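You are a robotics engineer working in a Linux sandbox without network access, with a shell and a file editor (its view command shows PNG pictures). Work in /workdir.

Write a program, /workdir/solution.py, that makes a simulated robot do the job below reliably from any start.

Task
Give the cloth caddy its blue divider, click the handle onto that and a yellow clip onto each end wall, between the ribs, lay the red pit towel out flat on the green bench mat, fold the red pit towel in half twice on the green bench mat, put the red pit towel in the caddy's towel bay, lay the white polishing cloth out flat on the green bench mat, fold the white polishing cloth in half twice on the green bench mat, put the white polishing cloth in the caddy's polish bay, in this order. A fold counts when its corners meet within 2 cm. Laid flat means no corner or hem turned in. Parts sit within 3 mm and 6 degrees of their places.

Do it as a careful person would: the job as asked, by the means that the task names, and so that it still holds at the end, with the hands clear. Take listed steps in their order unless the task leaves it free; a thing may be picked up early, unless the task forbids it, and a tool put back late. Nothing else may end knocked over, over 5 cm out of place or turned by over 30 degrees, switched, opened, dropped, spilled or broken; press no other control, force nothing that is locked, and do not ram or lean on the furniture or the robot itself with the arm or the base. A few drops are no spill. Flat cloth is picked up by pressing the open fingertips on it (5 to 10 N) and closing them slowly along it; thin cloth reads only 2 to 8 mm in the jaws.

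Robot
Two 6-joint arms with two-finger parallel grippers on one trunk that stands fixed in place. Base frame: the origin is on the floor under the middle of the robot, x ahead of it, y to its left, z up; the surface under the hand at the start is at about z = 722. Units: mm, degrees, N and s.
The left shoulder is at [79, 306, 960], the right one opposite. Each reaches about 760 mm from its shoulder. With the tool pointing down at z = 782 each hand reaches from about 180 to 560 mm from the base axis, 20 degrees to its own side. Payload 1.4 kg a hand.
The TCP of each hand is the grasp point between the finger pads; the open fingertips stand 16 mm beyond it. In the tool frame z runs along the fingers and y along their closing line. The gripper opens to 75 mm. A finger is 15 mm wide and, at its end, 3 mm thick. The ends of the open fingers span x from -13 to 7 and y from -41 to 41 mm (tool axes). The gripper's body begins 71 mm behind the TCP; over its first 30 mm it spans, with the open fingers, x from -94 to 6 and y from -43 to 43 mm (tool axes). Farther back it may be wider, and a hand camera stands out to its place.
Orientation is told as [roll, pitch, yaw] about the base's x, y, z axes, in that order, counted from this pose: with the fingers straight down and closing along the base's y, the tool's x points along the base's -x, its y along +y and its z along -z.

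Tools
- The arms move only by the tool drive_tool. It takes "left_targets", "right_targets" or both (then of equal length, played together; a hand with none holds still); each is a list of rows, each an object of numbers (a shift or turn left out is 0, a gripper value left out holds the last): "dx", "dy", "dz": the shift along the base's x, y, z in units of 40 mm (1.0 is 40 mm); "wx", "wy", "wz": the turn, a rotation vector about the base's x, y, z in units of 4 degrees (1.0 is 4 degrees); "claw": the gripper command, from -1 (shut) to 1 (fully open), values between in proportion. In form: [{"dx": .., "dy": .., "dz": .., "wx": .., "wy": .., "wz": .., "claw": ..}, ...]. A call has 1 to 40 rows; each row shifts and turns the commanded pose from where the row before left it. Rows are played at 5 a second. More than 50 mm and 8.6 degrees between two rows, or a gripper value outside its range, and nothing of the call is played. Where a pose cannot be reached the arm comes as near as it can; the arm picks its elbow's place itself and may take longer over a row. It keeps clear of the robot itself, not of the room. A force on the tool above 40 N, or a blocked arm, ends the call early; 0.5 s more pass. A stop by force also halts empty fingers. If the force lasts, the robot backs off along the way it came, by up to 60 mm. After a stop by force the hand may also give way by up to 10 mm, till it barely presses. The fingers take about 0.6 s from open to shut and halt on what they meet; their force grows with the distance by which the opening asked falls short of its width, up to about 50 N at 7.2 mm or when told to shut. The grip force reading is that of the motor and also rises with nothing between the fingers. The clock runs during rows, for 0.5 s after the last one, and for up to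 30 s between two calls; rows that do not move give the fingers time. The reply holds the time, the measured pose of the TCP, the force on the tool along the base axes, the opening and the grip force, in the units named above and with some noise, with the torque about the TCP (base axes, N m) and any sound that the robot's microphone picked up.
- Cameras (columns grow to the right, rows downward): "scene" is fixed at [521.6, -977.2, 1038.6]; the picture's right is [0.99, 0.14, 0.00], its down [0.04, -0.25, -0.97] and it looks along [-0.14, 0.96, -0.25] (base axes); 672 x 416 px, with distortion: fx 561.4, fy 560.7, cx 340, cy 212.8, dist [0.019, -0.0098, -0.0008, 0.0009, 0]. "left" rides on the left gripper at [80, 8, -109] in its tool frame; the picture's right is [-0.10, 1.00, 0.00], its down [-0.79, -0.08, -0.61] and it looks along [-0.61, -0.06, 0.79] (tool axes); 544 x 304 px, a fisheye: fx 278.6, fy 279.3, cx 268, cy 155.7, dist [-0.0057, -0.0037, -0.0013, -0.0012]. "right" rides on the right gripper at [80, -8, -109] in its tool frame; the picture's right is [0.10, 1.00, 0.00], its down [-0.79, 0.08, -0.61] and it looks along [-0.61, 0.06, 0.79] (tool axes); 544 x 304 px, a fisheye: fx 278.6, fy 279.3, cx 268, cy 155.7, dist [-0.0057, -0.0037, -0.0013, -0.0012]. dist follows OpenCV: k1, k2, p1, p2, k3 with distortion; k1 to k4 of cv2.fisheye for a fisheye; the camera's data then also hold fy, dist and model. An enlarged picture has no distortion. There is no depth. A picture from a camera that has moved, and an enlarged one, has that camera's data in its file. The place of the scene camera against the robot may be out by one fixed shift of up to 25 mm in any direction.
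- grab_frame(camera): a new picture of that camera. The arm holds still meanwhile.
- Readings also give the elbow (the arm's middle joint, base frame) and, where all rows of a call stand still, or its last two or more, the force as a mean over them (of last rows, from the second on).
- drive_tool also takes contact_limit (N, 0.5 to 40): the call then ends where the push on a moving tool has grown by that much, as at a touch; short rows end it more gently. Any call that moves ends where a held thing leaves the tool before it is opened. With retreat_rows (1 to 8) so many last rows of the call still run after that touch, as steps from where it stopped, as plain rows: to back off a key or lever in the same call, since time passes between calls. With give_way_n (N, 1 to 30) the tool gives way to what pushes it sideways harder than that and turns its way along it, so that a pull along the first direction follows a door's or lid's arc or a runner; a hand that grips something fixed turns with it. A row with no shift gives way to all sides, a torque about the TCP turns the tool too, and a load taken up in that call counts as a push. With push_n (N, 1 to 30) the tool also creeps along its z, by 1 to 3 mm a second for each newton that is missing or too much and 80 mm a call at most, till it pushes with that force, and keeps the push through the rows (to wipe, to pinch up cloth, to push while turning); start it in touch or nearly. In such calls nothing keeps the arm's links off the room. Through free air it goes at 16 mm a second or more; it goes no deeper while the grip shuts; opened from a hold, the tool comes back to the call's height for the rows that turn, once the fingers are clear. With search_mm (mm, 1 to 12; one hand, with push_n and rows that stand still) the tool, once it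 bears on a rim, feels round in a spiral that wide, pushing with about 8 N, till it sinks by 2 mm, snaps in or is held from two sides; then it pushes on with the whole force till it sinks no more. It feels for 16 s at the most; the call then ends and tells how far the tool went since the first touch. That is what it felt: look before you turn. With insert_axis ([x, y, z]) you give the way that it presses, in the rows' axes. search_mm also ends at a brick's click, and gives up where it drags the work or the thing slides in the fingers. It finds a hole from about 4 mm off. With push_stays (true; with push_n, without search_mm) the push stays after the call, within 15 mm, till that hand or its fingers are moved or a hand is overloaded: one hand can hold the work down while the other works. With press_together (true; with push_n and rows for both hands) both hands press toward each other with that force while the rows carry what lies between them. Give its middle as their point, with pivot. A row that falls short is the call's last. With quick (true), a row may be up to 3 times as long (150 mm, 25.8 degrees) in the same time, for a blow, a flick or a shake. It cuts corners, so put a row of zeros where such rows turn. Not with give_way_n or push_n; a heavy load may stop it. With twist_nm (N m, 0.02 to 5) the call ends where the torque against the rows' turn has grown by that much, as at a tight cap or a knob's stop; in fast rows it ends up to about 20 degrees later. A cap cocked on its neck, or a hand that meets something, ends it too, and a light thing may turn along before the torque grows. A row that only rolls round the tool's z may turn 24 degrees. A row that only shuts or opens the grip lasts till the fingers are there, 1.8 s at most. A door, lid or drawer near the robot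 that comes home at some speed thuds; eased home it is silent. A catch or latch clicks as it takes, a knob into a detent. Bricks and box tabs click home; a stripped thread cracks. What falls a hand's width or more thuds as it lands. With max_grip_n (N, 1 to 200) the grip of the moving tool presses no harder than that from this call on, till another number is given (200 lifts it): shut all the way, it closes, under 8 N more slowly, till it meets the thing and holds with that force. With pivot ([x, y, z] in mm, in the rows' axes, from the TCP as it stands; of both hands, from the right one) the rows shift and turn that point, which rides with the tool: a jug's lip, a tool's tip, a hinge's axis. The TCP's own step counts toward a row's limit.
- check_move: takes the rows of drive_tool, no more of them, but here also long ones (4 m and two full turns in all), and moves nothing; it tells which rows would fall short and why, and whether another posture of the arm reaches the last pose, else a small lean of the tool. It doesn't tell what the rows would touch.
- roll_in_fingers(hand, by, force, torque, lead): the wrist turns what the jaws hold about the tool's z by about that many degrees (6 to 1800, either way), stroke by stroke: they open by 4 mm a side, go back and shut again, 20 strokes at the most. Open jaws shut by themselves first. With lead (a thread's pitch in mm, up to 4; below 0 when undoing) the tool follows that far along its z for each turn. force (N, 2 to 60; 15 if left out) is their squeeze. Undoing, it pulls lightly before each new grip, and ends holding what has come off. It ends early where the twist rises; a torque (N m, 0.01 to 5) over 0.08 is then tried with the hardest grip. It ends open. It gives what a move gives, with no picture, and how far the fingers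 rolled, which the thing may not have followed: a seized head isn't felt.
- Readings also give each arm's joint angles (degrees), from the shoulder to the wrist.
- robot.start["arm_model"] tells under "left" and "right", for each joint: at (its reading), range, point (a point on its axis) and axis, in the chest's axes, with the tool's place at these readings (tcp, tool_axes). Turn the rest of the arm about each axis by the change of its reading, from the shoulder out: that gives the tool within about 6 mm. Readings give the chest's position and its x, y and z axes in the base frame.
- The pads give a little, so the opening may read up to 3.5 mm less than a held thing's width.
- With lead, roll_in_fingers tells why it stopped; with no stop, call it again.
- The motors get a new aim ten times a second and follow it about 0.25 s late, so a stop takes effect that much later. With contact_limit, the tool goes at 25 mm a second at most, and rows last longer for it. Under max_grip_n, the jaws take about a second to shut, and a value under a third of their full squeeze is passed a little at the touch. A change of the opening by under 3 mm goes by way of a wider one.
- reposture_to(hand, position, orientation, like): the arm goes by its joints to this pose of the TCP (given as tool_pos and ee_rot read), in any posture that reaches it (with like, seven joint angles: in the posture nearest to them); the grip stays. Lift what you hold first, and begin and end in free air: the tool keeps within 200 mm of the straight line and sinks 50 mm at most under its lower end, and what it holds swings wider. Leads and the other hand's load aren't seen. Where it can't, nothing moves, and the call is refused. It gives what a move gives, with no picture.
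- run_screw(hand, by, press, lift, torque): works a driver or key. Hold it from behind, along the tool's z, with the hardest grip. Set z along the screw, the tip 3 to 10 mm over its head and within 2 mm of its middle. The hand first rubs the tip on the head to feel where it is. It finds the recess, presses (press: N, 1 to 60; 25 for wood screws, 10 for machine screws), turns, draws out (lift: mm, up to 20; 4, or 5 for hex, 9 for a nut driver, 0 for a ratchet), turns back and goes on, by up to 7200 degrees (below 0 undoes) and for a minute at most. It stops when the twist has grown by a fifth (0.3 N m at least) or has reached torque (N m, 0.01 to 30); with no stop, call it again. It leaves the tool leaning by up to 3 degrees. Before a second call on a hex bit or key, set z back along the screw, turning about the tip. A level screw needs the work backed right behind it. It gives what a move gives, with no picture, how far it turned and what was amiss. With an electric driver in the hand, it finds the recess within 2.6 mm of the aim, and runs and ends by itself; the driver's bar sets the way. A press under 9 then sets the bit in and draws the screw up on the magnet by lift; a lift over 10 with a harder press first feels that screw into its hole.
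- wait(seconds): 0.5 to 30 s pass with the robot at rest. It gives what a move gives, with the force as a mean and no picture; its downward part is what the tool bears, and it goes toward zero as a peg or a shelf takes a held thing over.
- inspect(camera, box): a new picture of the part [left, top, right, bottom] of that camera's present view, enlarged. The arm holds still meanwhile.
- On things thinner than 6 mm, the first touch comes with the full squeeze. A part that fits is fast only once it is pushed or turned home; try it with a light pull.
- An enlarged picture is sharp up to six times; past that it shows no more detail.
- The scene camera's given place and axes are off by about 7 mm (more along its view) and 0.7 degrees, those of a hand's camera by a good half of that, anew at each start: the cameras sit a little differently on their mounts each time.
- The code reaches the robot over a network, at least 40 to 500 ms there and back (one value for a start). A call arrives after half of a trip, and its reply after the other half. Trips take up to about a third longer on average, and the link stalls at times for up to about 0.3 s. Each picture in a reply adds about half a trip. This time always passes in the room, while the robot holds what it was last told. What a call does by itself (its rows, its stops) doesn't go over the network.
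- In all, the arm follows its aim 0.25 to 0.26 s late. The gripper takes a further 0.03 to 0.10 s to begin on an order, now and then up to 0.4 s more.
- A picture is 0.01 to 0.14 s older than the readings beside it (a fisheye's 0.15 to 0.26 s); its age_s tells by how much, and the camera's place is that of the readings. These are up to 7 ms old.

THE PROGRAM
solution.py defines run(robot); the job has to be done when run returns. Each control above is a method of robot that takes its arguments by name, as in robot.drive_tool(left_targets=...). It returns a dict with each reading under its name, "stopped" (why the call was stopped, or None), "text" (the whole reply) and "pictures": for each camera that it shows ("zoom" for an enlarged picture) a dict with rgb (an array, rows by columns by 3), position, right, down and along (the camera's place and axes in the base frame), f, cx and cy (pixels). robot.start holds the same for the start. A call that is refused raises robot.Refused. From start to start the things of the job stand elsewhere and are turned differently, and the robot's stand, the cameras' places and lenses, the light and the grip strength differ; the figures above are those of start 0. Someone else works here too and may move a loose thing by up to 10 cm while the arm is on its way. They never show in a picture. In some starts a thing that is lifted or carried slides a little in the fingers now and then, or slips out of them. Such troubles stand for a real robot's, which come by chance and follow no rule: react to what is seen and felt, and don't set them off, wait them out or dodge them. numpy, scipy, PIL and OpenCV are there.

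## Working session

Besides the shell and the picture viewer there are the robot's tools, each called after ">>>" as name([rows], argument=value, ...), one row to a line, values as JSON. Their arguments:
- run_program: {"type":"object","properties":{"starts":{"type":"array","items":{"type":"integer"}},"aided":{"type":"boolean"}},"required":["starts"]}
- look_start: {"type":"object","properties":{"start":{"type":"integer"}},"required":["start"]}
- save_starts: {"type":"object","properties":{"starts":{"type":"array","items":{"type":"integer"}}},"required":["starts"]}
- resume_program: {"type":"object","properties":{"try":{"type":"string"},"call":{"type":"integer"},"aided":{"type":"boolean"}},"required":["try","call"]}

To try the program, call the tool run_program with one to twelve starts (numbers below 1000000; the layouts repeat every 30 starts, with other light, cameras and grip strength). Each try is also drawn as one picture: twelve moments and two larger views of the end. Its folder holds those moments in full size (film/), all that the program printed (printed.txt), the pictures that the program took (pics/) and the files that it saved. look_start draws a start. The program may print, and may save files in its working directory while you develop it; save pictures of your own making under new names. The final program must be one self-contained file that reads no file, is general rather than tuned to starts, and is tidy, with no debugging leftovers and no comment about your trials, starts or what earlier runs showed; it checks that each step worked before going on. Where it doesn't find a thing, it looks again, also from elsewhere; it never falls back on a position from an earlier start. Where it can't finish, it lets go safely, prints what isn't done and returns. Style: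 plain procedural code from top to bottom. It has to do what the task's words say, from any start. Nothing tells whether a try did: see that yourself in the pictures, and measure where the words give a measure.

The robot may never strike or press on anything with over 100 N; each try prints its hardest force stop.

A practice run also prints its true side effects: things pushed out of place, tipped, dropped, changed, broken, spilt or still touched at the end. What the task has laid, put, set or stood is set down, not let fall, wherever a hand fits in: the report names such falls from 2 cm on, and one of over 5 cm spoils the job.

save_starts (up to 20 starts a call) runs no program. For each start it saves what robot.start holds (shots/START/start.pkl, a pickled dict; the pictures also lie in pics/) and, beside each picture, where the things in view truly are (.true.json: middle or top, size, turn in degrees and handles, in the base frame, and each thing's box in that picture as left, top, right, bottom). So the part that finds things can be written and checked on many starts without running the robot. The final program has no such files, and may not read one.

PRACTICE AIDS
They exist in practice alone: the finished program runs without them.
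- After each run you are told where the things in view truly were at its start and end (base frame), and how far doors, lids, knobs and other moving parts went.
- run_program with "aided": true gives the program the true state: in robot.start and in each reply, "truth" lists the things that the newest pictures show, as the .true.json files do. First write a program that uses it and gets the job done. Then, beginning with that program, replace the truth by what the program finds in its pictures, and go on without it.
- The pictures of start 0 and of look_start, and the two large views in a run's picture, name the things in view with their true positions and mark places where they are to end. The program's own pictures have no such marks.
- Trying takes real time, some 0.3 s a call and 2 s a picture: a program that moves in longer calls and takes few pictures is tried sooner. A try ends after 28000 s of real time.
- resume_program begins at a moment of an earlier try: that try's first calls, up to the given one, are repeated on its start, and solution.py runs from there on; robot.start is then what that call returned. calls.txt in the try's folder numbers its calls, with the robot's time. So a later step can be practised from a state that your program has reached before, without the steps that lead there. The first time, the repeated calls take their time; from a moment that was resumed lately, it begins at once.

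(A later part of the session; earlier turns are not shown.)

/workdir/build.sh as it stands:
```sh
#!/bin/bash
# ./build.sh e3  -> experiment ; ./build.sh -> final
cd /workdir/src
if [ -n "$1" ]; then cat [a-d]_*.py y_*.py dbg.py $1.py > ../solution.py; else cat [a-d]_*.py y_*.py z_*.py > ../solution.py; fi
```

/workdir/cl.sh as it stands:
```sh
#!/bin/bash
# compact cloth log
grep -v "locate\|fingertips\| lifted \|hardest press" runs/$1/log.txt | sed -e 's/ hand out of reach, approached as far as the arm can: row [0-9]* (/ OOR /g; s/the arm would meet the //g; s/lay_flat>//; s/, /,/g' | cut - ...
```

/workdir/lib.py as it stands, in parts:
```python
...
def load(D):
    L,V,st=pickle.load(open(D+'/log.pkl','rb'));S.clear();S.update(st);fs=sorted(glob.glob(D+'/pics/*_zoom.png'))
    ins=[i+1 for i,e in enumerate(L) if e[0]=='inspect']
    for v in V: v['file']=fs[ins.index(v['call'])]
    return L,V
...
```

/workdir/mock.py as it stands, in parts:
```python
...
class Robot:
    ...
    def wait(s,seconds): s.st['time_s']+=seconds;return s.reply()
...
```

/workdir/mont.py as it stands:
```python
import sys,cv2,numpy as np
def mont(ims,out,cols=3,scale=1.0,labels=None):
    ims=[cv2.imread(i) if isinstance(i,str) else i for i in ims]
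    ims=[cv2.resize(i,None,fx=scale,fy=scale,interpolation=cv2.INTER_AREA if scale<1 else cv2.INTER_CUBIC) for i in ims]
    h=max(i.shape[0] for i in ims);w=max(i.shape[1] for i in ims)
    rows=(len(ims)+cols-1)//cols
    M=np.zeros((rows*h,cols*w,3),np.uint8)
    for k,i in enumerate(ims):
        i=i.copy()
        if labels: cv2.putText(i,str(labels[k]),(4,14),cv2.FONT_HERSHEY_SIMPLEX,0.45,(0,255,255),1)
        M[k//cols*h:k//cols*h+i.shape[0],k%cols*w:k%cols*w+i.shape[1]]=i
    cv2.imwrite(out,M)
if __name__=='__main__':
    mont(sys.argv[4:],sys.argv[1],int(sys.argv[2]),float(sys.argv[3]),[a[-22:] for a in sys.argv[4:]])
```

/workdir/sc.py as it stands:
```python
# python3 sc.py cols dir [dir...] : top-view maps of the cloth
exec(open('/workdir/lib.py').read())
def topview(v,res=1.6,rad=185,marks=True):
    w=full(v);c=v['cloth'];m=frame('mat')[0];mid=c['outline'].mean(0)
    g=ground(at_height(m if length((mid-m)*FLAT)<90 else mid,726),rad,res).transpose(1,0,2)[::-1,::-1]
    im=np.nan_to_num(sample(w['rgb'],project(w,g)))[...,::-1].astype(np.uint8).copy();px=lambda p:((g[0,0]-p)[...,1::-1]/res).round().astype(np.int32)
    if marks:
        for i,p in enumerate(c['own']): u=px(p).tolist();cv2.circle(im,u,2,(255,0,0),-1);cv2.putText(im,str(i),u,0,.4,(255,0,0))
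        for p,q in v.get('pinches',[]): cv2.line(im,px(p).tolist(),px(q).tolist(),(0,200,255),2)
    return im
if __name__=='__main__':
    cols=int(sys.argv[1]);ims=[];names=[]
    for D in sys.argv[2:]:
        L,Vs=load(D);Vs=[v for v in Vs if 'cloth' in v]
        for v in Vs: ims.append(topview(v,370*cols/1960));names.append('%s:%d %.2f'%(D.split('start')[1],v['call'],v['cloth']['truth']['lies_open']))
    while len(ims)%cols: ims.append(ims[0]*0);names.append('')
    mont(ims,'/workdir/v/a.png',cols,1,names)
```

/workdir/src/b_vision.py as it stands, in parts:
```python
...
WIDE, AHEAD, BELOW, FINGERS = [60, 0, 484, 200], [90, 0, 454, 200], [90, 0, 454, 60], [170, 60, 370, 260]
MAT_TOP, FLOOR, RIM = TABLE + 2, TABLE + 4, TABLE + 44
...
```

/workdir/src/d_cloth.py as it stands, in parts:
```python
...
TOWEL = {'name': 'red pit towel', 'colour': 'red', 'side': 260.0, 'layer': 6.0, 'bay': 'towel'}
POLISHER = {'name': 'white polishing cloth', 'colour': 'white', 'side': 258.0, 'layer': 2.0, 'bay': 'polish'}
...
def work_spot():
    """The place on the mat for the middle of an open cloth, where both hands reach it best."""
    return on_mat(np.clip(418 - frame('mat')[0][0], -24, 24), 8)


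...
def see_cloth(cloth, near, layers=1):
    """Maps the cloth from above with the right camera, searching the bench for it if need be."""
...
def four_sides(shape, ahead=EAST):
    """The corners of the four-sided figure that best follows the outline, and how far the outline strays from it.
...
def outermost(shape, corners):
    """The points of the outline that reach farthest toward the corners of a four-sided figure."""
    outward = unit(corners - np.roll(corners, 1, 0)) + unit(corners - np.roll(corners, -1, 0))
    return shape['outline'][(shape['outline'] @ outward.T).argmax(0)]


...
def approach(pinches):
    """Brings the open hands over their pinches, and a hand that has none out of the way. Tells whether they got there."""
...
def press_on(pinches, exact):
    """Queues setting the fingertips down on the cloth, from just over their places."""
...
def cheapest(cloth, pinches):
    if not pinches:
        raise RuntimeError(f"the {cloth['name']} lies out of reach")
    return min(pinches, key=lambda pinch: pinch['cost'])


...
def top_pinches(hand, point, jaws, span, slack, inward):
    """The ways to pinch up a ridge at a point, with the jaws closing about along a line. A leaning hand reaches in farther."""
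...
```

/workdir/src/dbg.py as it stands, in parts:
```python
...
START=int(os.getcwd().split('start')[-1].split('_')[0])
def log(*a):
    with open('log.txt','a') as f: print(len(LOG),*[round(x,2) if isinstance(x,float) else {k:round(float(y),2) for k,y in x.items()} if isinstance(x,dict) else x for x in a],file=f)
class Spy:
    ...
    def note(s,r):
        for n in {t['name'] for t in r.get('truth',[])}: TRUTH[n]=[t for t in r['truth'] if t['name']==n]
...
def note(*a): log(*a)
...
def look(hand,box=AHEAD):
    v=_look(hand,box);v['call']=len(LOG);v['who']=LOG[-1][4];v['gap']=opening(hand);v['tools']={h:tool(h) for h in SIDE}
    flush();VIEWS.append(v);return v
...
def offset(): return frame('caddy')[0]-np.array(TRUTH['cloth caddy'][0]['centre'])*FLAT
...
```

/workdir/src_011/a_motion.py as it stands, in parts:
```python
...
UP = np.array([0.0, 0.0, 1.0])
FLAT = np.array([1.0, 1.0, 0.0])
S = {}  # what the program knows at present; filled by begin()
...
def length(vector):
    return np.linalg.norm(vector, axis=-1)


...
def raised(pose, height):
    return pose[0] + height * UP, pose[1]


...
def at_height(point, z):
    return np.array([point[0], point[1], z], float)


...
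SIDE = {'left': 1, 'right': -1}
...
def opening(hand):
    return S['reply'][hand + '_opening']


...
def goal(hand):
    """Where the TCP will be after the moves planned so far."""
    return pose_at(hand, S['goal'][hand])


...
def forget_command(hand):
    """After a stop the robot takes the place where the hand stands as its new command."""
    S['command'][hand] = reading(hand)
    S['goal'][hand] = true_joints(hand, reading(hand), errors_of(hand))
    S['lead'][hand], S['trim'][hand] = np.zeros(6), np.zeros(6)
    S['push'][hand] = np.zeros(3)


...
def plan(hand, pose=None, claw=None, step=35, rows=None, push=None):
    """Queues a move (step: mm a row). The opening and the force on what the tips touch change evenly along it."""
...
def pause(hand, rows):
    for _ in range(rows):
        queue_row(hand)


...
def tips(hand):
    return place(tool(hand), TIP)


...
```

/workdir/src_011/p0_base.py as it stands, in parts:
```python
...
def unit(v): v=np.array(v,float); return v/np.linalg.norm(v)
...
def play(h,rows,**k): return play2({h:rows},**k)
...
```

View /workdir/v/a.png

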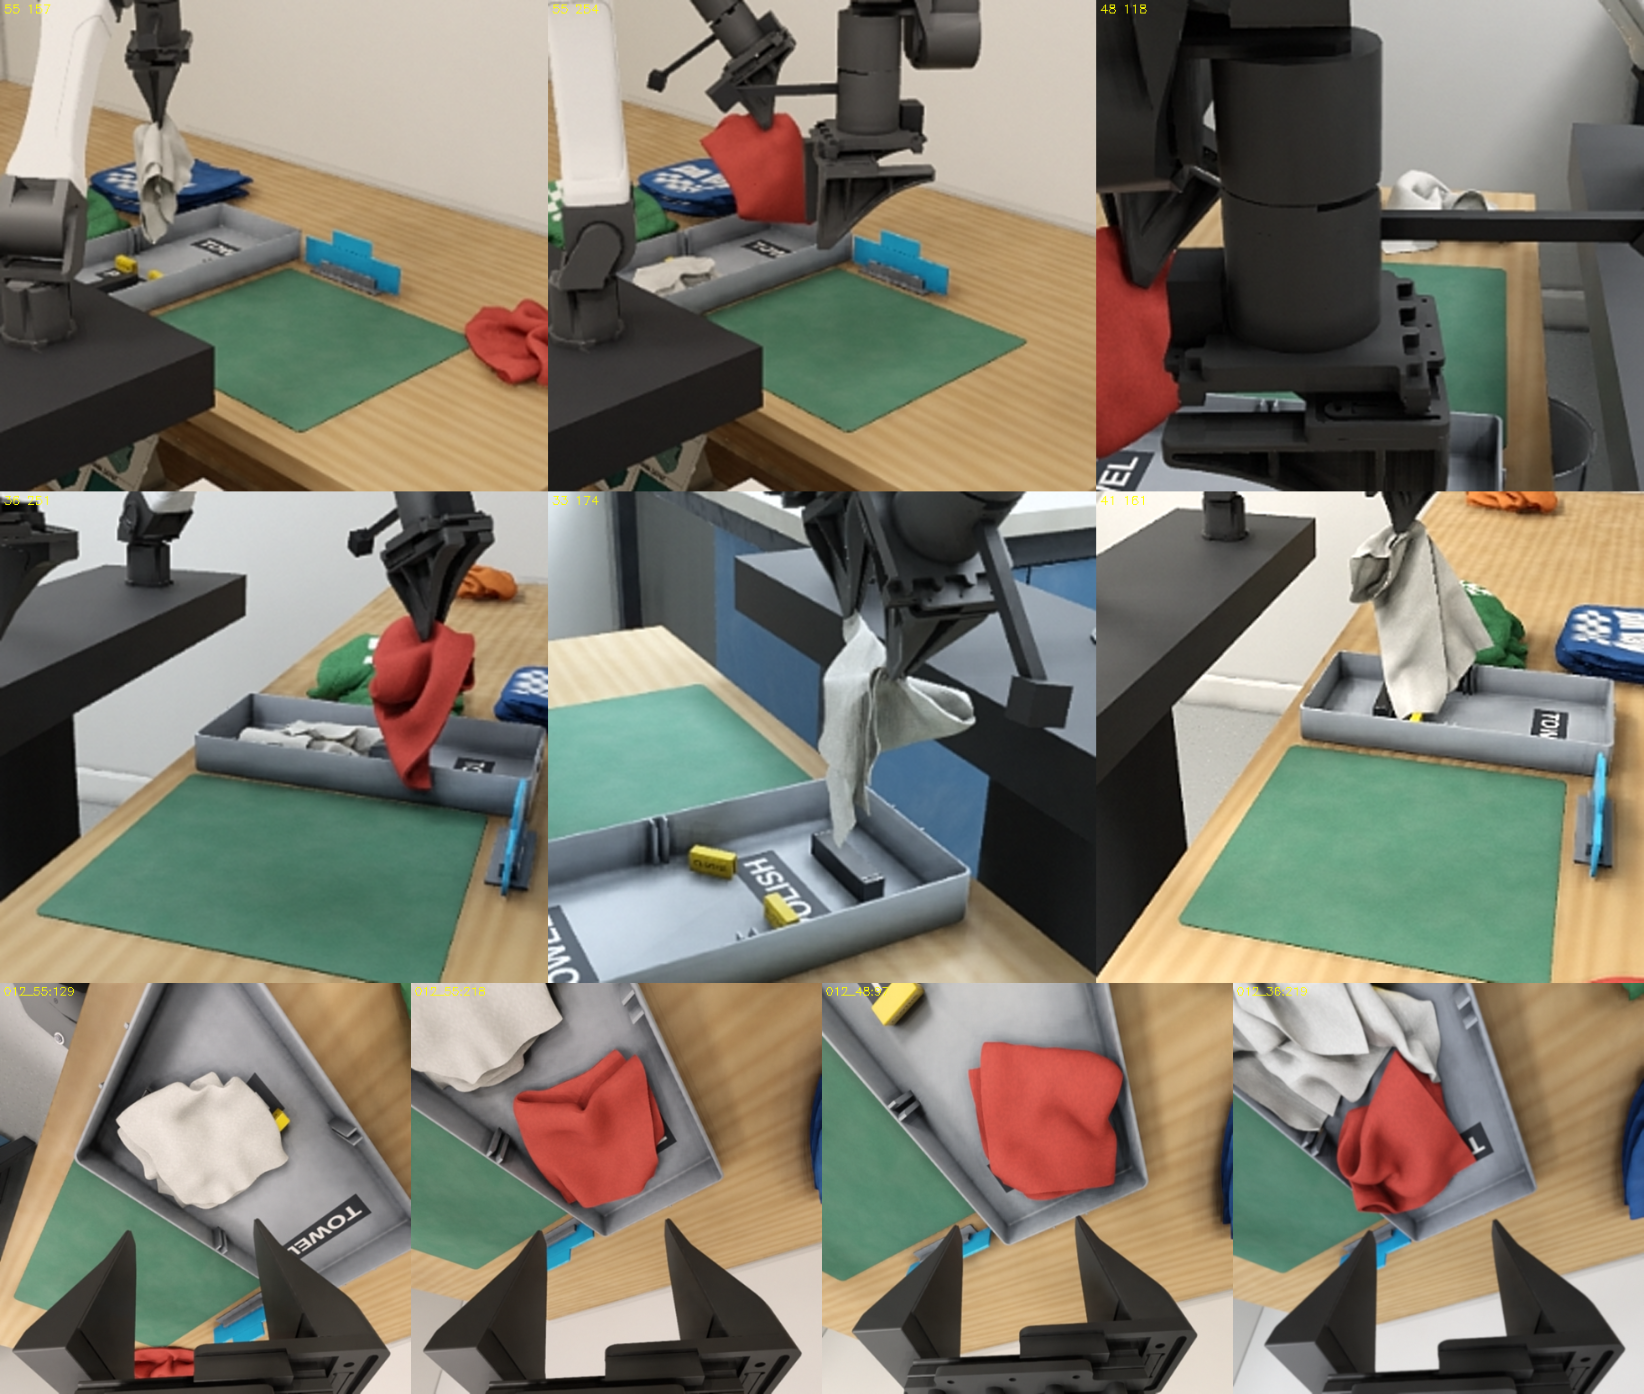

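```bash
cd /workdir; cat > t43.py <<'E'
exec(open('/workdir/lib.py').read())
def oc(e,n):
    t=[t for t in e[2].get('truth',[]) if t['name'].startswith(n)]
    return np.array(t[0]['own_corners']) if t else None
for a in sys.argv[1:]:
    s,n,r=a.split(':');L,V=load('runs/012_start'+s);i,j=map(int,r.split('-'));base=None;print(a)
    for k in range(i,j):
        e=L[k];c=oc(e,n)
        if c is None or 'left_opening' not in e[2]: continue
        if base is None: base=c;print(c[:,:2].astype(int).tolist())
        if 'line_up' in e[4] and 'line_up' in L[k+1][4]: continue
        print(k+1,e[4][-14:],len(list(e[1].values())[0]),e[2]['left_opening'],e[2]['right_opening'],(c-base)[:,:2].astype(int).tolist(),e[2]['right_wrist_force'],np.array(e[2]['right_tool_pos']),e[2]['right_ee_rot'][:2])
E
python3 t43.py 36:red:176-198 55:red:174-198 35:white:178-208 40:red:299-320 | sed 's/, /,/g'
```

```text
36:red:176-198
[[289,-86],[296,-341],[550,-344],[545,-85]]
177 ch_up>approach 26 31.1 30.9 [[0,0],[0,0],[0,0],[0,0]] [0.4,-0.4,1.8] [ 426.2 -331.9  747.9] [0.9,-1.0]
190 ess_on>line_up 1 31.1 30.9 [[0,0],[0,0],[0,0],[0,0]] [0.0,-0.2,2.4] [ 428.0 -333.8  744.0] [1.6,-2.0]
191 >fold>pinch_up 12 6.4 0.0 [[15,4],[2,-1],[0,1],[-6,1]] [-1.3,-0.6,12.2] [ 425.1 -333.8  741.0] [0.8,-2.2]
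192 >fold>pinch_up 3 6.3 0.0 [[17,5],[2,0],[0,2],[-8,1]] [-0.3,-0.9,-2.7] [ 427.6 -334.0  753.0] [0.3,-2.2]
193 >fold>pinch_up 4 6.3 40.8 [[17,5],[2,0],[0,2],[-9,2]] [3.7,-0.9,-2.7] [ 429.6 -331.3  757.0] [0.9,-1.4]
194 ess_on>line_up 3 6.3 40.8 [[17,5],[2,0],[0,2],[-9,2]] [-0.5,0.0,0.9] [ 429.8 -330.6  745.9] [2.0,-1.3]
195 >fold>pinch_up 12 6.3 6.8 [[17,5],[8,0],[-20,0],[-9,-1]] [-0.7,-1.4,16.3] [ 425.9 -330.4  740.6] [1.4,-1.1]
196 >fold>pinch_up 3 6.3 5.7 [[17,5],[8,0],[-24,0],[-9,-2]] [-0.1,0.1,-3.4] [ 425.4 -329.4  753.0] [0.9,-0.8]
197 ld>lay>carried 23 6.3 5.8 [[169,8],[167,4],[-106,-5],[-84,-6]] [4.2,0.0,-0.9] [ 344.4 -334.5  752.1] [1.2,-0.7]
198 old>drop_cloth 7 34.1 33.7 [[170,8],[167,4],[-106,-5],[-83,-6]] [1.2,2.1,-1.6] [ 333.1 -334.3  817.6] [1.8,-1.0]
55:red:174-198
[[555,-154],[299,-149],[302,-405],[558,-406]]
175 ch_up>approach 25 30.9 30.9 [[0,0],[0,0],[0,0],[0,0]] [0.2,-0.5,2.7] [ 433.6 -398.0  752.2] [2.4,-2.9]
186 ess_on>line_up 1 30.9 30.9 [[0,0],[0,0],[0,0],[0,0]] [-1.2,0.7,1.8] [ 435.9 -403.4  746.8] [3.0,-4.7]
187 >fold>pinch_up 12 3.1 0.0 [[-13,3],[13,1],[2,0],[-3,1]] [-0.3,-0.1,11.4] [ 432.2 -403.9  740.8] [2.1,-5.1]
188 >fold>pinch_up 4 3.0 0.0 [[-13,3],[13,1],[2,0],[-3,1]] [-0.6,-0.2,-2.5] [ 431.6 -403.2  753.7] [1.8,-4.7]
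189 >fold>pinch_up 4 3.0 40.9 [[-13,3],[13,1],[2,0],[-2,1]] [0.5,-0.3,-2.5] [ 432.3 -394.3  757.3] [1.9,-3.3]
194 ess_on>line_up 1 3.0 40.9 [[-14,3],[13,1],[2,0],[-2,1]] [-1.7,1.0,1.4] [ 436.4 -398.2  746.1] [3.1,-4.8]
195 >fold>pinch_up 12 3.0 4.7 [[-14,2],[13,-1],[18,-1],[-23,0]] [-2.3,1.4,13.9] [ 435.8 -399.0  740.7] [3.0,-5.0]
196 >fold>pinch_up 3 3.0 4.3 [[-13,2],[13,-1],[18,-1],[-27,-1]] [-0.8,-0.4,-2.7] [ 433.9 -397.1  752.6] [2.6,-4.5]
197 ld>lay>carried 23 3.0 4.2 [[-93,11],[187,4],[143,7],[-120,9]] [4.4,0.3,-2.1] [ 342.5 -383.6  754.4] [1.7,-2.7]
198 old>drop_cloth 7 34.2 34.0 [[-93,11],[187,4],[143,6],[-119,9]] [0.1,1.1,-1.5] [ 336.8 -390.4  820.1] [4.0,-3.8]
35:white:178-208
[[315,-293],[564,-284],[560,-36],[305,-38]]
179 ch_up>approach 27 30.9 31.1 [[0,0],[0,0],[0,0],[0,0]] [0.8,-0.5,2.4] [ 438.9 -277.5  746.8] [-0.5,-0.7]
189 ess_on>line_up 1 30.9 31.1 [[0,0],[0,0],[0,0],[0,0]] [-0.4,-1.2,1.2] [ 444.4 -282.3  742.8] [0.9,-2.5]
190 >fold>pinch_up 12 3.8 5.5 [[4,-3],[-4,-2],[-3,1],[2,1]] [-0.1,0.4,2.9] [ 440.6 -282.6  739.7] [-0.1,-2.4]
191 >fold>pinch_up 4 0.1 0.0 [[4,-3],[-4,-2],[-3,1],[2,1]] [-0.2,-0.4,4.7] [ 439.5 -282.8  739.4] [-0.4,-2.5]
192 >fold>pinch_up 3 0.1 0.0 [[4,-3],[-4,-2],[-2,1],[2,1]] [-1.1,-0.4,-2.7] [ 438.8 -282.9  752.1] [-0.8,-2.3]
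193 >fold>pinch_up 4 41.0 41.0 [[4,-3],[-4,-2],[-2,1],[2,1]] [-5.1,-0.9,0.7] [ 439.3 -276.8  753.2] [-0.8,-1.4]
204 ess_on>line_up 1 41.0 41.0 [[4,-3],[-4,-2],[-3,1],[2,1]] [-0.2,-0.7,2.5] [ 443.1 -276.8  740.3] [0.7,-1.6]
205 >fold>pinch_up 12 2.0 5.2 [[30,-8],[-22,-6],[-14,-1],[18,-5]] [-0.9,-0.8,14.5] [ 438.7 -276.8  738.0] [-0.3,-1.8]
206 >fold>pinch_up 4 2.0 2.2 [[30,-8],[-28,-8],[-15,-4],[18,-5]] [1.0,0.2,-2.2] [ 437.0 -276.1  752.7] [-1.0,-1.4]
207 ld>lay>carried 25 2.0 2.2 [[50,-8],[-182,-13],[-60,-42],[197,-43]] [0.6,-1.4,3.9] [ 299.2 -240.7  747.4] [-0.5,-0.5]
208 old>drop_cloth 7 25.8 26.1 [[51,-8],[-182,-13],[-60,-42],[197,-43]] [0.3,-1.5,-1.5] [ 296.2 -231.7  814.6] [1.7,0.1]
40:red:299-320
[[300,-92],[293,-345],[547,-354],[553,-96]]
300 ch_up>approach 25 31.3 31.2 [[0,0],[0,0],[0,0],[0,0]] [-0.2,-1.2,1.9] [ 426.2 -338.1  753.5] [0.5,-0.6]
315 ess_on>line_up 1 31.3 31.2 [[2,1],[0,0],[0,0],[0,0]] [-2.3,0.3,2.6] [ 427.4 -343.7  747.4] [1.0,-2.8]
316 >fold>pinch_up 12 13.8 18.2 [[6,2],[2,-2],[-7,-1],[-4,-1]] [-0.8,-1.1,2.8] [ 430.9 -344.3  742.4] [1.7,-2.9]
317 >fold>pinch_up 4 3.7 2.8 [[14,2],[10,-3],[-12,-1],[-8,-2]] [0.4,-0.9,3.6] [ 431.8 -344.6  742.2] [1.9,-2.9]
318 >fold>pinch_up 3 3.7 2.8 [[14,2],[9,-3],[-16,-1],[-10,-2]] [-1.0,0.5,-2.1] [ 430.1 -344.0  755.0] [1.3,-2.6]
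319 ld>lay>carried 24 3.5 3.0 [[145,20],[163,16],[-110,0],[-75,-3]] [3.2,0.3,-2.5] [ 340.4 -335.9  753.6] [-0.5,0.3]
320 old>drop_cloth 7 33.6 33.7 [[145,20],[163,16],[-110,0],[-75,-3]] [-0.4,1.2,-1.0] [ 335.5 -339.8  819.1] [1.1,-0.2]
```

```bash
cd /workdir; cat > sc2.py <<'E'
# python3 sc2.py cols batch start:from-to ...
import sys;A=sys.argv[1:];sys.argv=sys.argv[:1]
from sc import *
cols=int(A[0]);ims=[];names=[]
for a in A[2:]:
    s,r=a.split(':');i,j=map(int,r.split('-'));L,Vs=load(f'runs/{A[1]}_start{s}')
    for v in Vs:
        if 'cloth' in v and i<=v['call']<=j: ims.append(topview(v,370*cols/1960));names.append('%s:%d %.2f'%(s,v['call'],v['cloth']['truth']['lies_open']))
while len(ims)%cols: ims.append(ims[0]*0);names.append('')
mont(ims,'/workdir/v/a.png',cols,1,names)
E
python3 sc2.py 9 012 34:0-200 41:137-200 33:148-221; ./cl.sh 012_start34 170 | sed -n 8,24p;  ./cl.sh 012_start34 170 | awk '$1>=72 && $1<=81'; ./cl.sh 012_start41 170 | awk '$1>=188'
```

```text
37   true open 0.72 top 755.0 own [[115,-173,1],[220,-263,1],[278,-13,1],[31,15,3]] d [138,256,248,205,228,336]
37 --- op 1 69.3 30 11 plain 0 0
37 tips [(1,0.8),(3,0.7),(2,0.7),(-1,0.2),(-1,0.1)]
37 pair 0.47 6.63 3 2
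39 shut left open 3.2 tilt 52 dir 71 off [ 7.9 -0.1  5.7] Fz 9.9 13.8
39 shut right open 4.1 tilt 36 dir 82 off [14.4 -5.5  6.2] Fz 6.0 8.7
41 TEXT do>spread>stretch ['stopped in row 15 (left hand): the held thing left the tool; the commanded pose is now the measured one']
41 spread 171.94 33.76 away True 173
42 placed [([119,82,5],0.9),([116,-79,12],1.9)] own [[-31,-82,3],[-93,-31,25],[124,-88,1],[-103,-79,8]]
47 SHAPE 0.38 True stray inf [272.2 175.9 272.2 175.9]
47   true open 0.38 top 756.0 own [[-31,-83,3],[-93,-32,25],[145,-76,10],[-103,-80,8]] d [80,242,248,72,176,49]
47 --- op 2 102.0 36 7 iron 0 0
47 tips [(2,0.8),(-1,0.9),(-1,0.4),(-1,0.1),(2,0.1)]
47 pair 0.31 9.25 -1 2
49 shut left open 7.7 tilt 30 dir 37 off [21.1 -4.8  6.2] Fz 13.5 21.7
49 shut right open 4.1 tilt 0 dir 25 off [17.1 -4.0  6.9] Fz 12.2 59.7
51 spread 224.66 27.0 away True 163
72 SHAPE 0.84 True stray 16.0 [265.4 218.1 230.9 230.6]
72   true open 0.84 top 753.0 own [[153,94,3],[-101,126,3],[-93,-121,3],[130,-114,3]] d [256,247,223,209,326,333]
72 --- op 5 195.5 30 11 iron 10 0
72 tips [(0,0.9),(2,0.5),(3,0.8),(1,0.7)]
72 pair 0.65 6.74 1 0
74 shut left open 1.0 tilt 12 dir 70 off [7.0 1.4 4.4] Fz 14.2 3.5
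74 shut right open 3.7 tilt 30 dir 114 off [19.1 -5.1  5.9] Fz 17.8 23.2
75 TEXT do>spread>pinch_up ['stopped in row 4 (left hand): the held thing left the tool; the commanded pose is now the measured one']
75 spread 238.86 35.85 away True 173
76 placed [([111,126,17],0.9),([108,-114,13],2.7)] own [[120,-131,9],[-114,-74,19],[-99,-118,3],[-112,-73,35]]
77 TEXT do>spread>smooth_out>drop_cloth ['stopped in row 3 (left hand): the force on the tool passed its limit at 40 N (the readings are from after the stop); the command
81 SHAPE 0.26 True stray inf [243.1 114.8 243.1 114.8]
81   true open 0.26 top 774.0 own [[118,-134,9],[-115,-73,16],[-99,-118,3],[-114,-73,33]] d [240,47,47,239,217,1]
81 --- op 6 224.4 36 7 iron 10 0
81 tips [(0,0.7),(-1,0.9),(-1,0.5)]
81 pair 0.29 8.57 -1 0
188 SHAPE 0.87 True stray 15.11 [242.5 259.2 218.8 237.6]
188   true open 0.87 top 750.0 own [[-81,-121,3],[138,-134,3],[167,99,1],[-85,131,3]] d [219,234,254,252,331,346]
188 uneven [254.4 254.8 232.2 235.1] [344.4 345.5] [67.3 68.6 77.4 73.4]
188 --- op 7 603.0 30 11 iron 0 0
188 tips [(0,0.8),(1,0.9),(2,0.8),(3,0.7),(-1,0.2)]
188 pair 0.79 4.13 3 0
190 shut left open 6.2 tilt 12 dir -179 off [16.0 -3.8  5.5] Fz 15.8 23.4
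190 shut right open 1.5 tilt 0 dir 176 off [6.3 4.1 5.5] Fz 15.2 1.7
191 TEXT do>spread>pinch_up ['stopped in row 3 (right hand): the held thing left the tool; the commanded pose is now the measured one']
193 shut left open 8.6 tilt 12 dir -179 off [5.8 6.3 6.3] Fz 11.7 21.0
194 spread 237.46 40.47 away False 88
195 placed [([-102,127,14],6.2),([-115,-112,13],0.9)] own [[67,164,3],[123,-29,3],[102,174,1],[-114,134,3]]
196 the red pit towel would not lie flat
198 SHAPE 0.44 True stray inf [330.2 161.0 330.2 161.0]
198   true open 0.43 top 761.0 own [[66,164,3],[123,-29,3],[94,174,1],[-137,125,6]] d [201,205,236,206,29,302]
198 END sim 639.2 real 1659.3 cpu 22.03
```

View /workdir/v/a.png

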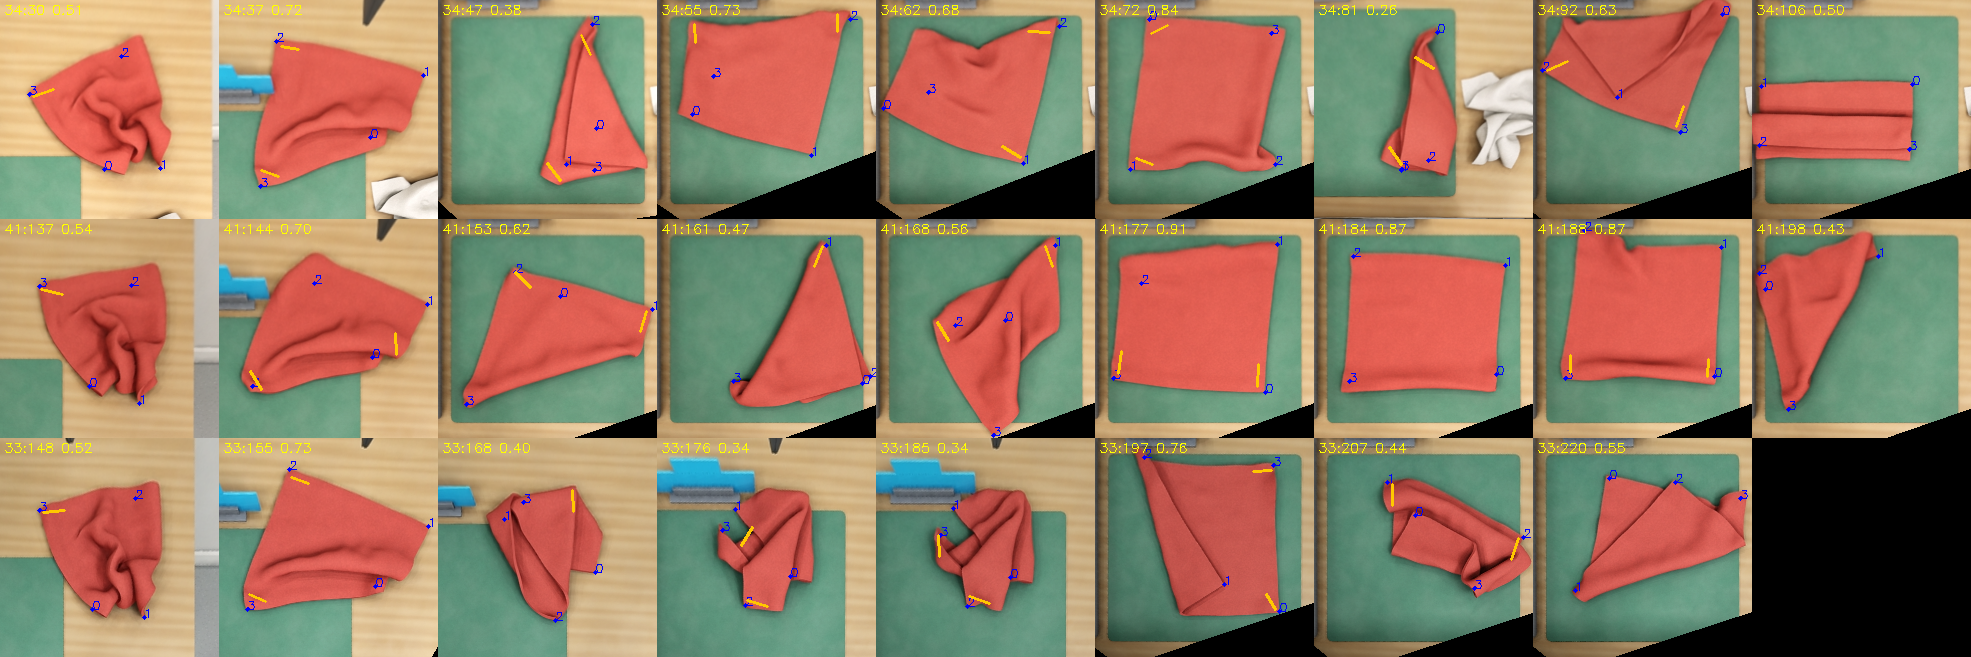

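```bash
cd /workdir; cat > t44.py <<'E'
exec(open('/workdir/lib.py').read())
for a in sys.argv[2:]:
    s,r=a.split(':');L,V=load('runs/%s_start%s'%(sys.argv[1],s));i,j=map(int,r.split('-'));print(a)
    for k in range(i-1,j):
        e=L[k]
        if 'left_opening' not in e[2]: continue
        print(k+1,e[4][-16:],*['| %s n%d %.3f o%.1f f%.0f'%(h[0],len(e[1].get(h+'_targets',[])),e[1].get(h+'_targets',[{'claw':9}])[-1]['claw'],e[2][h+'_opening'],e[2][h+'_grasp_force']) for h in SIDE],(e[2]['stopped'] or '')[:50])
E
python3 t44.py 012 34:39-42 34:74-76 41:190-195 33:157-164 34:94-104 55:49-53
```

```text
34:39-42
39 >spread>pinch_up | l n12 -1.000 o3.2 f14 | r n12 -1.000 o4.1 f9 
40 >spread>pinch_up | l n4 -1.000 o2.6 f12 | r n4 -1.000 o4.1 f9 
41 t>spread>stretch | l n24 -1.000 o0.9 f0 | r n24 -1.000 o1.8 f60 stopped in row 15 (left hand): the held thing left
42 read>lay>carried | l n35 -1.000 o0.9 f0 | r n35 -1.000 o1.9 f60 
34:74-76
74 >spread>pinch_up | l n12 -1.000 o1.0 f4 | r n12 -1.000 o3.7 f23 
75 >spread>pinch_up | l n4 -1.000 o0.9 f0 | r n4 -1.000 o3.4 f20 stopped in row 4 (left hand): the held thing left 
76 read>lay>carried | l n38 -1.000 o0.9 f0 | r n38 -1.000 o2.7 f14 
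41:190-195
190 >spread>pinch_up | l n12 -1.000 o6.2 f23 | r n12 -1.000 o1.5 f2 
191 >spread>pinch_up | l n3 -1.000 o0.1 f44 | r n3 -1.000 o0.9 f0 stopped in row 3 (right hand): the held thing left
192 >spread>pinch_up | l n4 -0.013 o36.7 f0 | r n0 9.000 o0.9 f0 
193 >spread>pinch_up | l n12 -1.000 o8.6 f21 | r n0 9.000 o0.9 f0 
194 >spread>pinch_up | l n4 -1.000 o6.8 f10 | r n0 9.000 o0.9 f0 
195 read>lay>carried | l n30 -1.000 o6.2 f8 | r n30 -1.000 o0.9 f0 
33:157-164
157 >spread>pinch_up | l n12 -1.000 o1.7 f2 | r n12 -1.000 o3.6 f7 
158 >spread>pinch_up | l n4 -1.000 o1.1 f0 | r n4 -1.000 o2.3 f55 
159 t>spread>stretch | l n19 -1.000 o0.1 f42 | r n19 -1.000 o2.3 f55 
160 t>spread>stretch | l n2 -1.000 o0.1 f43 | r n2 -1.000 o2.3 f55 
161 t>spread>stretch | l n2 -1.000 o0.1 f42 | r n2 -1.000 o2.3 f55 
162 t>spread>stretch | l n1 -1.000 o0.1 f42 | r n1 -1.000 o2.3 f56 
163 read>lay>carried | l n25 -1.000 o0.1 f43 | r n25 -1.000 o2.3 f55 
164 pread>drop_cloth | l n7 -0.040 o35.9 f0 | r n7 -0.040 o36.1 f0 
34:94-104
94 >spread>pinch_up | l n13 -1.000 o0.0 f1 | r n13 -1.000 o2.9 f60 
95 >spread>pinch_up | l n3 -1.000 o0.0 f0 | r n3 -1.000 o2.8 f60 
96 >spread>pinch_up | l n4 0.147 o42.9 f0 | r n0 9.000 o2.8 f60 
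97 >spread>pinch_up | l n13 -1.000 o5.7 f8 | r n0 9.000 o2.8 f60 
98 >spread>pinch_up | l n4 -1.000 o3.2 f60 | r n0 9.000 o2.8 f60 
99 t>spread>stretch | l n12 -1.000 o3.0 f60 | r n12 -1.000 o2.7 f60 
100 t>spread>stretch | l n2 -1.000 o3.0 f60 | r n2 -1.000 o2.7 f60 
101 read>lay>carried | l n29 -1.000 o3.0 f60 | r n29 -1.000 o2.4 f60 
102 read>lay>carried | l n8 -1.000 o3.0 f60 | r n8 -1.000 o2.3 f60 
103 read>lay>carried | l n6 -1.000 o3.0 f60 | r n6 -1.000 o2.3 f60 
104 rried>drop_cloth | l n7 0.067 o39.8 f0 | r n7 0.067 o40.4 f0 
55:49-53
49 >spread>pinch_up | l n4 -1.000 o2.5 f21 | r n4 -1.000 o0.2 f0 stopped in row 4 (right hand): the held thing left
50 >spread>pinch_up | l n0 9.000 o2.5 f22 | r n4 -0.013 o37.0 f0 
51 >spread>pinch_up | l n0 9.000 o2.5 f22 | r n12 -1.000 o6.3 f6 
52 >spread>pinch_up | l n0 9.000 o2.5 f22 | r n3 -1.000 o1.8 f53 
53 read>lay>carried | l n30 -1.000 o2.2 f21 | r n30 -1.000 o1.8 f53 
```

```bash
cd /workdir; cp -r src src_012; cat >> src/dbg.py <<'E'
def restore(robot,run,call):
    L,_,st=pickle.load(open(f'/workdir/runs/{run}/log.pkl','rb'));S.clear();S.update(st);e=L[call-1]
    k=max(i for i in range(call) if 'left_tool_pos' in L[i][2])
    for x in L[:call]: robot.note(x[2])
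    S.update(robot=robot,reply=L[k][2],command=dict(e[3]),calibration=e[7].copy(),queue={h:[] for h in SIDE},pinched=[],held={})
    S['reply']=robot.wait(seconds=0.5)
    for h in SIDE:
        c=S['command'][h];forget_command(h);S['command'][h]=c;S['claw'][h]=opening(h)
def oc(cloth): return np.array(TRUTH[cloth['name']][0]['own_corners'])
E
cat > src/e9.py <<'E'
LIMIT=900
def main(robot):
    run_,call,cloth={33:('012_start33',72,POLISHER),48:('012_start48',55,TOWEL)}[START]
    restore(robot,run_,call);h='right'
    tests=[(3,.5,70,6,12,1),(3,.5,34,6,7,0),(0,.5,70,3,12,0),(2,.5,50,6,9,1),(0,.25,50,10,9,0),(2,.75,50,6,25,0),(3,.25,50,2,9,0),(3,.75,70,10,12,0)]
    for side,fr,span,force,rows,pics in tests:
        shape=see_cloth(cloth,work_spot());c=outermost(shape,four_sides(shape)[0])
        a,b=c[side-1],c[side];along=unit(b-a);inw=np.cross(UP,along);p=at_height(a+(b-a)*fr+20*inw,MAT_TOP+cloth['layer'])
        pinch=cheapest(cloth,top_pinches(h,p,along,span,0,inw));pinch['force']=force
        approach([pinch]);press_on([pinch],False);play();base=oc(cloth);t0=tips(h)
        log('=== test',side,fr,span,force,rows,'tilt',round(np.degrees(np.arccos(min(1,-pinch['pose'][1][2,2])))),'F',S['reply'][h+'_wrist_force'],'z',t0[2]-724)
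        for g in (2/3,1/3,0) if pics else (0,):
            plan(h,claw=pinch['gap']*g,rows=rows//3 if pics else rows);pause(h,1 if g else 3);play()
            if pics: look(h,FINGERS)
            d=(oc(cloth)-base)@along;ia,ib=[length((base+offset()-q)*FLAT).argmin() for q in(a,b)]
            log('gap',opening(h),S['reply'][h+'_grasp_force'],'gather',d[[ia,ib]],'hand',(tips(h)-t0)@along,'F',S['reply'][h+'_wrist_force'],'z',tips(h)[2]-724,'top',TRUTH[cloth['name']][0]['top_z'])
        plan(h,claw=75,rows=8);pause(h,1);play();d=(oc(cloth)-base)@along;log('reopened',d[[ia,ib]])
        plan(h,rows=1,push=np.zeros(3));plan(h,raised(goal(h),40));play()
E
./build.sh e9; sed -n 70,74p runs/012_start33/calls.txt | cut -c1-100
```

```text
70 174.4 s drive_tool
71 177.9 s drive_tool
72 182.7 s drive_tool
73 182.8 s inspect
74 189.5 s drive_tool
```

>>> resume_program(try="012_start33", call=72, aided=true)

```text
start 33: the program ran to its end; ended at 343 s after 67 calls; force stops 0; side effects: none; picture: runs/013_start33/film.png
truly, at the start (base frame, mm): blue divider middle [575.0, -150.0, 757.0], turned -90.0 degrees; carrying handle middle [285.0, 43.0, 736.0], turned -90.0 degrees; yellow label clip middle [362.0, 81.0, 735.0], turned -90.0 degrees; yellow label clip middle [377.0, -8.0, 735.0], turned -49.0 degrees; red pit towel middle [543.0, -477.0, 737.0], its own corners [[452.0, -440.0, 725.0], [441.0, -527.0, 730.0], [644.0, -511.0, 725.0], [623.0, -349.0, 727.0]], 52% lying open; green bench mat top [385.0, -225.0, 724.0], turned -90.0 degrees; caddy's towel bay top [499.0, 43.0, 726.0], turned -90.0 degrees; white polishing cloth middle [320.0, -480.0, 740.0], its own corners [[242.0, -424.0, 723.0], [245.0, -488.0, 739.0], [408.0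, -521.0, 723.0], [392.0, -417.0, 741.0]], 27% lying open; caddy's polish bay top [321.0, 43.0, 726.0], turned -90.0 degrees; cloth caddy middle [410.0, 43.0, 744.0], turned -90.0 degrees; green club t-shirt middle [368.0, 306.0, 748.0], its own corners (two of the hem, then the upper outer ends) [[474.0, 255.0, 724.0], [379.0, 350.0, 724.0], [376.0, 319.0, 728.0], [411.0, 217.0, 723.0]], the middle of its top edge [302.0, 322.0, 726.0], 22% lying open
truly, at the end (base frame, mm): blue divider middle [575.0, -150.0, 757.0], turned -90.0 degrees; carrying handle middle [285.0, 43.0, 736.0], turned -90.0 degrees; yellow label clip middle [362.0, 81.0, 735.0], turned -90.0 degrees; yellow label clip middle [377.0, -8.0, 735.0], turned -49.0 degrees; red pit towel middle [543.0, -477.0, 737.0], its own corners [[455.0, -438.0, 725.0], [441.0, -527.0, 730.0], [644.0, -511.0, 725.0], [623.0, -349.0, 727.0]], 52% lying open; green bench mat top [385.0, -225.0, 724.0], turned -90.0 degrees; caddy's towel bay top [499.0, 43.0, 726.0], turned -90.0 degrees; white polishing cloth middle [423.0, -237.0, 729.0], its own corners [[318.0, -341.0, 725.0], [519.0, -342.0, 726.0], [555.0, -131.0, 723.0], [304.0, -123.0, 725.0]], 79% lying open; caddy's polish bay top [321.0, 43.0, 726.0], turned -90.0 degrees; green club t-shirt middle [368.0, 306.0, 748.0], its own corners (two of the hem, then the upper outer ends) [[474.0, 255.0, 724.0], [379.0, 350.0, 724.0], [376.0, 319.0, 728.0], [411.0, 217.0, 723.0]], the middle of its top edge [302.0, 322.0, 726.0], 22% lying open; cloth caddy middle [410.0, 43.0, 744.0], turned -90.0 degrees; folded blue t-shirt middle [638.0, 314.0, 753.0], turned -89.0 degrees; folded blue t-shirt middle [635.0, 317.0, 732.0], turned -91.0 degrees
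```

>>> resume_program(try="012_start48", call=55, aided=true)

```text
start 48: the program ran to its end; ended at 250 s after 47 calls; force stops 0; side effects: pit towel is still touched; picture: runs/014_start48/film.png
truly, at the start (base frame, mm): blue divider middle [575.0, -100.0, 757.0], turned -90.0 degrees; carrying handle middle [285.0, 93.0, 736.0], turned -90.0 degrees; yellow label clip middle [362.0, 131.0, 735.0], turned -90.0 degrees; yellow label clip middle [362.0, 55.0, 735.0], turned -90.0 degrees; red pit towel middle [618.0, -464.0, 739.0], its own corners [[551.0, -411.0, 725.0], [516.0, -502.0, 727.0], [718.0, -496.0, 726.0], [689.0, -332.0, 726.0]], 48% lying open; green bench mat top [385.0, -175.0, 724.0], turned -90.0 degrees; caddy's towel bay top [499.0, 93.0, 726.0], turned -90.0 degrees; white polishing cloth middle [303.0, -451.0, 738.0], its own corners [[233.0, -398.0, 726.0], [237.0, -466.0, 744.0], [375.0, -479.0, 723.0], [357.0, -363.0, 723.0]], 25% lying open; caddy's polish bay top [321.0, 93.0, 726.0], turned -90.0 degrees; cloth caddy middle [410.0, 93.0, 744.0], turned -90.0 degrees; green club t-shirt middle [367.0, 357.0, 748.0], its own corners (two of the hem, then the upper outer ends) [[474.0, 305.0, 724.0], [379.0, 400.0, 724.0], [376.0, 369.0, 728.0], [411.0, 268.0, 723.0]], the middle of its top edge [301.0, 372.0, 726.0], 22% lying open
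truly, at the end (base frame, mm): blue divider middle [575.0, -100.0, 757.0], turned -90.0 degrees; carrying handle middle [285.0, 93.0, 736.0], turned -90.0 degrees; yellow label clip middle [362.0, 131.0, 735.0], turned -90.0 degrees; yellow label clip middle [362.0, 55.0, 735.0], turned -90.0 degrees; red pit towel middle [361.0, 27.0, 1056.0], its own corners [[342.0, 7.0, 1027.0], [357.0, 4.0, 1029.0], [397.0, -21.0, 940.0], [344.0, 52.0, 931.0]], 17% lying open; green bench mat top [385.0, -175.0, 724.0], turned -90.0 degrees; caddy's towel bay top [499.0, 93.0, 726.0], turned -90.0 degrees; white polishing cloth middle [303.0, -451.0, 738.0], its own corners [[233.0, -398.0, 726.0], [237.0, -466.0, 744.0], [375.0, -479.0, 723.0], [357.0, -363.0, 723.0]], 25% lying open; caddy's polish bay top [321.0, 93.0, 726.0], turned -90.0 degrees; green club t-shirt middle [367.0, 357.0, 748.0], its own corners (two of the hem, then the upper outer ends) [[474.0, 305.0, 724.0], [379.0, 400.0, 724.0], [376.0, 369.0, 728.0], [411.0, 268.0, 723.0]], the middle of its top edge [301.0, 372.0, 726.0], 22% lying open; cloth caddy middle [410.0, 93.0, 744.0], turned -90.0 degrees; folded blue t-shirt middle [638.0, 364.0, 753.0], turned -89.0 degrees; folded blue t-shirt middle [635.0, 368.0, 732.0], turned -91.0 degrees
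```

```bash
cd /workdir; ls -dl --time-style=full-iso runs/01[3-9]*; for d in runs/01[3-9]*; do echo $d; grep -v "locate\|SHAPE\|true" $d/log.txt | cut -c1-140; done
```

```text
drwxr-xr-x 4 agent agent 4096 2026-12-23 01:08:09.319579329 +0000 runs/013_start33
drwxr-xr-x 4 agent agent 4096 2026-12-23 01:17:42.847600291 +0000 runs/014_start48
runs/013_start33
5 === test 3 0.5 70 6 12 tilt 0 F [-6.5, -0.1, 12.8] z 5.02
7 gap 44.9 3.1 gather [ 8.0 -4.0] hand 6.74 F [-5.2, 0.3, 11.1] z 4.74 top 740.0
8 TEXT  ['stopped in row 5 (right hand): the held thing left the tool; the commanded pose is now the measured one']
9 gap 24.7 0.1 gather [ 21.0 -16.0] hand 7.46 F [0.9, -0.5, 2.9] z 5.42 top 748.0
11 gap 2.2 55.3 gather [ 33.0 -25.0] hand 7.4 F [0.0, -1.1, 1.4] z 5.78 top 750.0
12 reopened [ 33.0 -25.0]
17 === test 3 0.5 34 6 7 tilt 0 F [-5.3, 0.0, 11.0] z 4.81
18 TEXT  ['stopped in row 5 (right hand): the held thing left the tool; the commanded pose is now the measured one']
18 gap 9.0 0.1 gather [0.0 0.0] hand 8.6 F [-0.1, -1.6, 4.5] z 5.15 top 739.0
19 reopened [0.0 0.0]
24 === test 0 0.5 70 3 12 tilt 22 F [-8.0, -1.3, 8.0] z 4.89
25 gap 2.5 54.9 gather [ 31.4 -26.1] hand 1.37 F [-4.2, -0.4, 7.7] z 5.09 top 738.0
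26 reopened [ 20.4 -26.1]
31 === test 2 0.5 50 6 9 tilt 0 F [-5.3, -1.8, 13.1] z 4.64
32 TEXT  ['stopped in row 4 (right hand): the held thing left the tool; the commanded pose is now the measured one']
33 gap 33.5 0.0 gather [ 4.1 -8.2] hand -0.72 F [-0.1, 1.5, 3.7] z 5.42 top 741.0
35 gap 14.9 0.8 gather [ 10.1 -17.2] hand -1.09 F [0.1, -0.4, 1.7] z 5.8 top 739.0
37 gap 2.0 54.5 gather [ 11.1 -18.3] hand -1.53 F [-1.7, 0.1, 1.8] z 5.79 top 738.0
38 reopened [  8.0 -15.7]
43 === test 0 0.25 50 10 9 tilt 0 F [4.1, -0.4, 14.5] z 3.22
44 gap 6.4 7.6 gather [12.9  0.0] hand 2.47 F [2.8, -1.4, 14.3] z 2.99 top 745.0
45 reopened [9.1 0.0]
50 === test 2 0.75 50 6 25 tilt 0 F [-3.0, -2.4, 14.2] z 4.8
51 gap 2.5 55.1 gather [ 11.0 -20.0] hand -1.69 F [-1.8, -0.5, 14.9] z 4.49 top 743.0
52 reopened [ 11.0 -16.0]
57 === test 3 0.25 50 2 9 tilt 0 F [-5.5, -1.5, 12.2] z 5.28
58 gap 2.1 55.0 gather [25.2  1.0] hand 5.25 F [-4.1, 0.0, 10.4] z 5.13 top 746.0
59 reopened [20.2  1.0]
64 === test 3 0.75 70 10 12 tilt 0 F [-2.9, -0.4, 15.2] z 3.3
65 gap 7.0 10.5 gather [ -1.0 -23.0] hand 0.7 F [-1.5, 0.0, 16.6] z 3.4 top 741.0
66 reopened [ -1.0 -21.0]
67 END sim 342.7 real 632.15 cpu 3.16
runs/014_start48
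7 === test 3 0.5 70 6 12 tilt 0 F [-1.1, 0.7, 11.6] z 5.72
8 TEXT  ['stopped in row 5 (right hand): the held thing left the tool; the commanded pose is now the measured one']
9 gap 47.1 0.1 gather [11.0 -8.9] hand 3.58 F [-0.9, -0.4, 4.8] z 6.93 top 738.0
11 gap 22.5 2.2 gather [ 23.1 -19.9] hand 3.67 F [-0.7, -0.1, 3.3] z 7.56 top 739.0
13 gap 7.2 14.1 gather [ 30.1 -23.9] hand 3.69 F [-0.1, 0.0, 1.7] z 7.91 top 740.0
14 reopened [ 13.0 -22.9]
19 === test 3 0.5 34 6 7 tilt 0 F [-5.6, -1.7, 15.6] z 5.66
20 gap 5.1 11.1 gather [11.1  0.0] hand 3.09 F [-4.0, -0.4, 15.1] z 5.4 top 745.0
21 reopened [7.1 0.0]
26 === test 0 0.5 70 3 12 tilt 12 F [-1.7, -0.8, 7.1] z 6.19
27 TEXT  ['stopped in row 3 (right hand): the held thing left the tool; the commanded pose is now the measured one']
27 gap 53.2 0.1 gather [ 6.5 -7.0] hand 0.11 F [-1.2, -0.7, 3.8] z 6.79 top 749.0
28 reopened [23.8 -5.1]
33 === test 2 0.5 50 6 9 tilt 0 F [-0.1, -2.6, 13.4] z 5.97
35 gap 31.5 5.3 gather [ 4.9 -9.2] hand -2.09 F [-2.9, -1.6, 14.4] z 5.9 top 744.0
36 TEXT  ['stopped in row 4 (right hand): the held thing left the tool; the commanded pose is now the measured one']
37 gap 17.7 0.0 gather [ 11.9 -20.5] hand -3.09 F [-0.9, -0.1, 5.0] z 7.12 top 749.0
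39 gap 4.5 13.0 gather [ 11.9 -20.5] hand -4.0 F [0.0, -0.3, 2.6] z 8.0 top 749.0
40 reopened [ -1.0 -25.5]
47 EXC Traceback (most recent call last):
  File "solution.py", line 2039, in run
    try: main(Spy(robot))
         ~~~~^^^^^^^^^^^^
  File "solution.py", line 2092, in main
    pinch=cheapest(cloth,top_pinches(h,p,along,span,0,inw));pinch['force']=force
  File "solution.py", line 1688, in cheapest
    raise RuntimeError(f"the {cloth['name']} lies out of reach")
RuntimeError: the red pit towel lies out of reach

47 END sim 249.1 real 484.72 cpu 2.57
```

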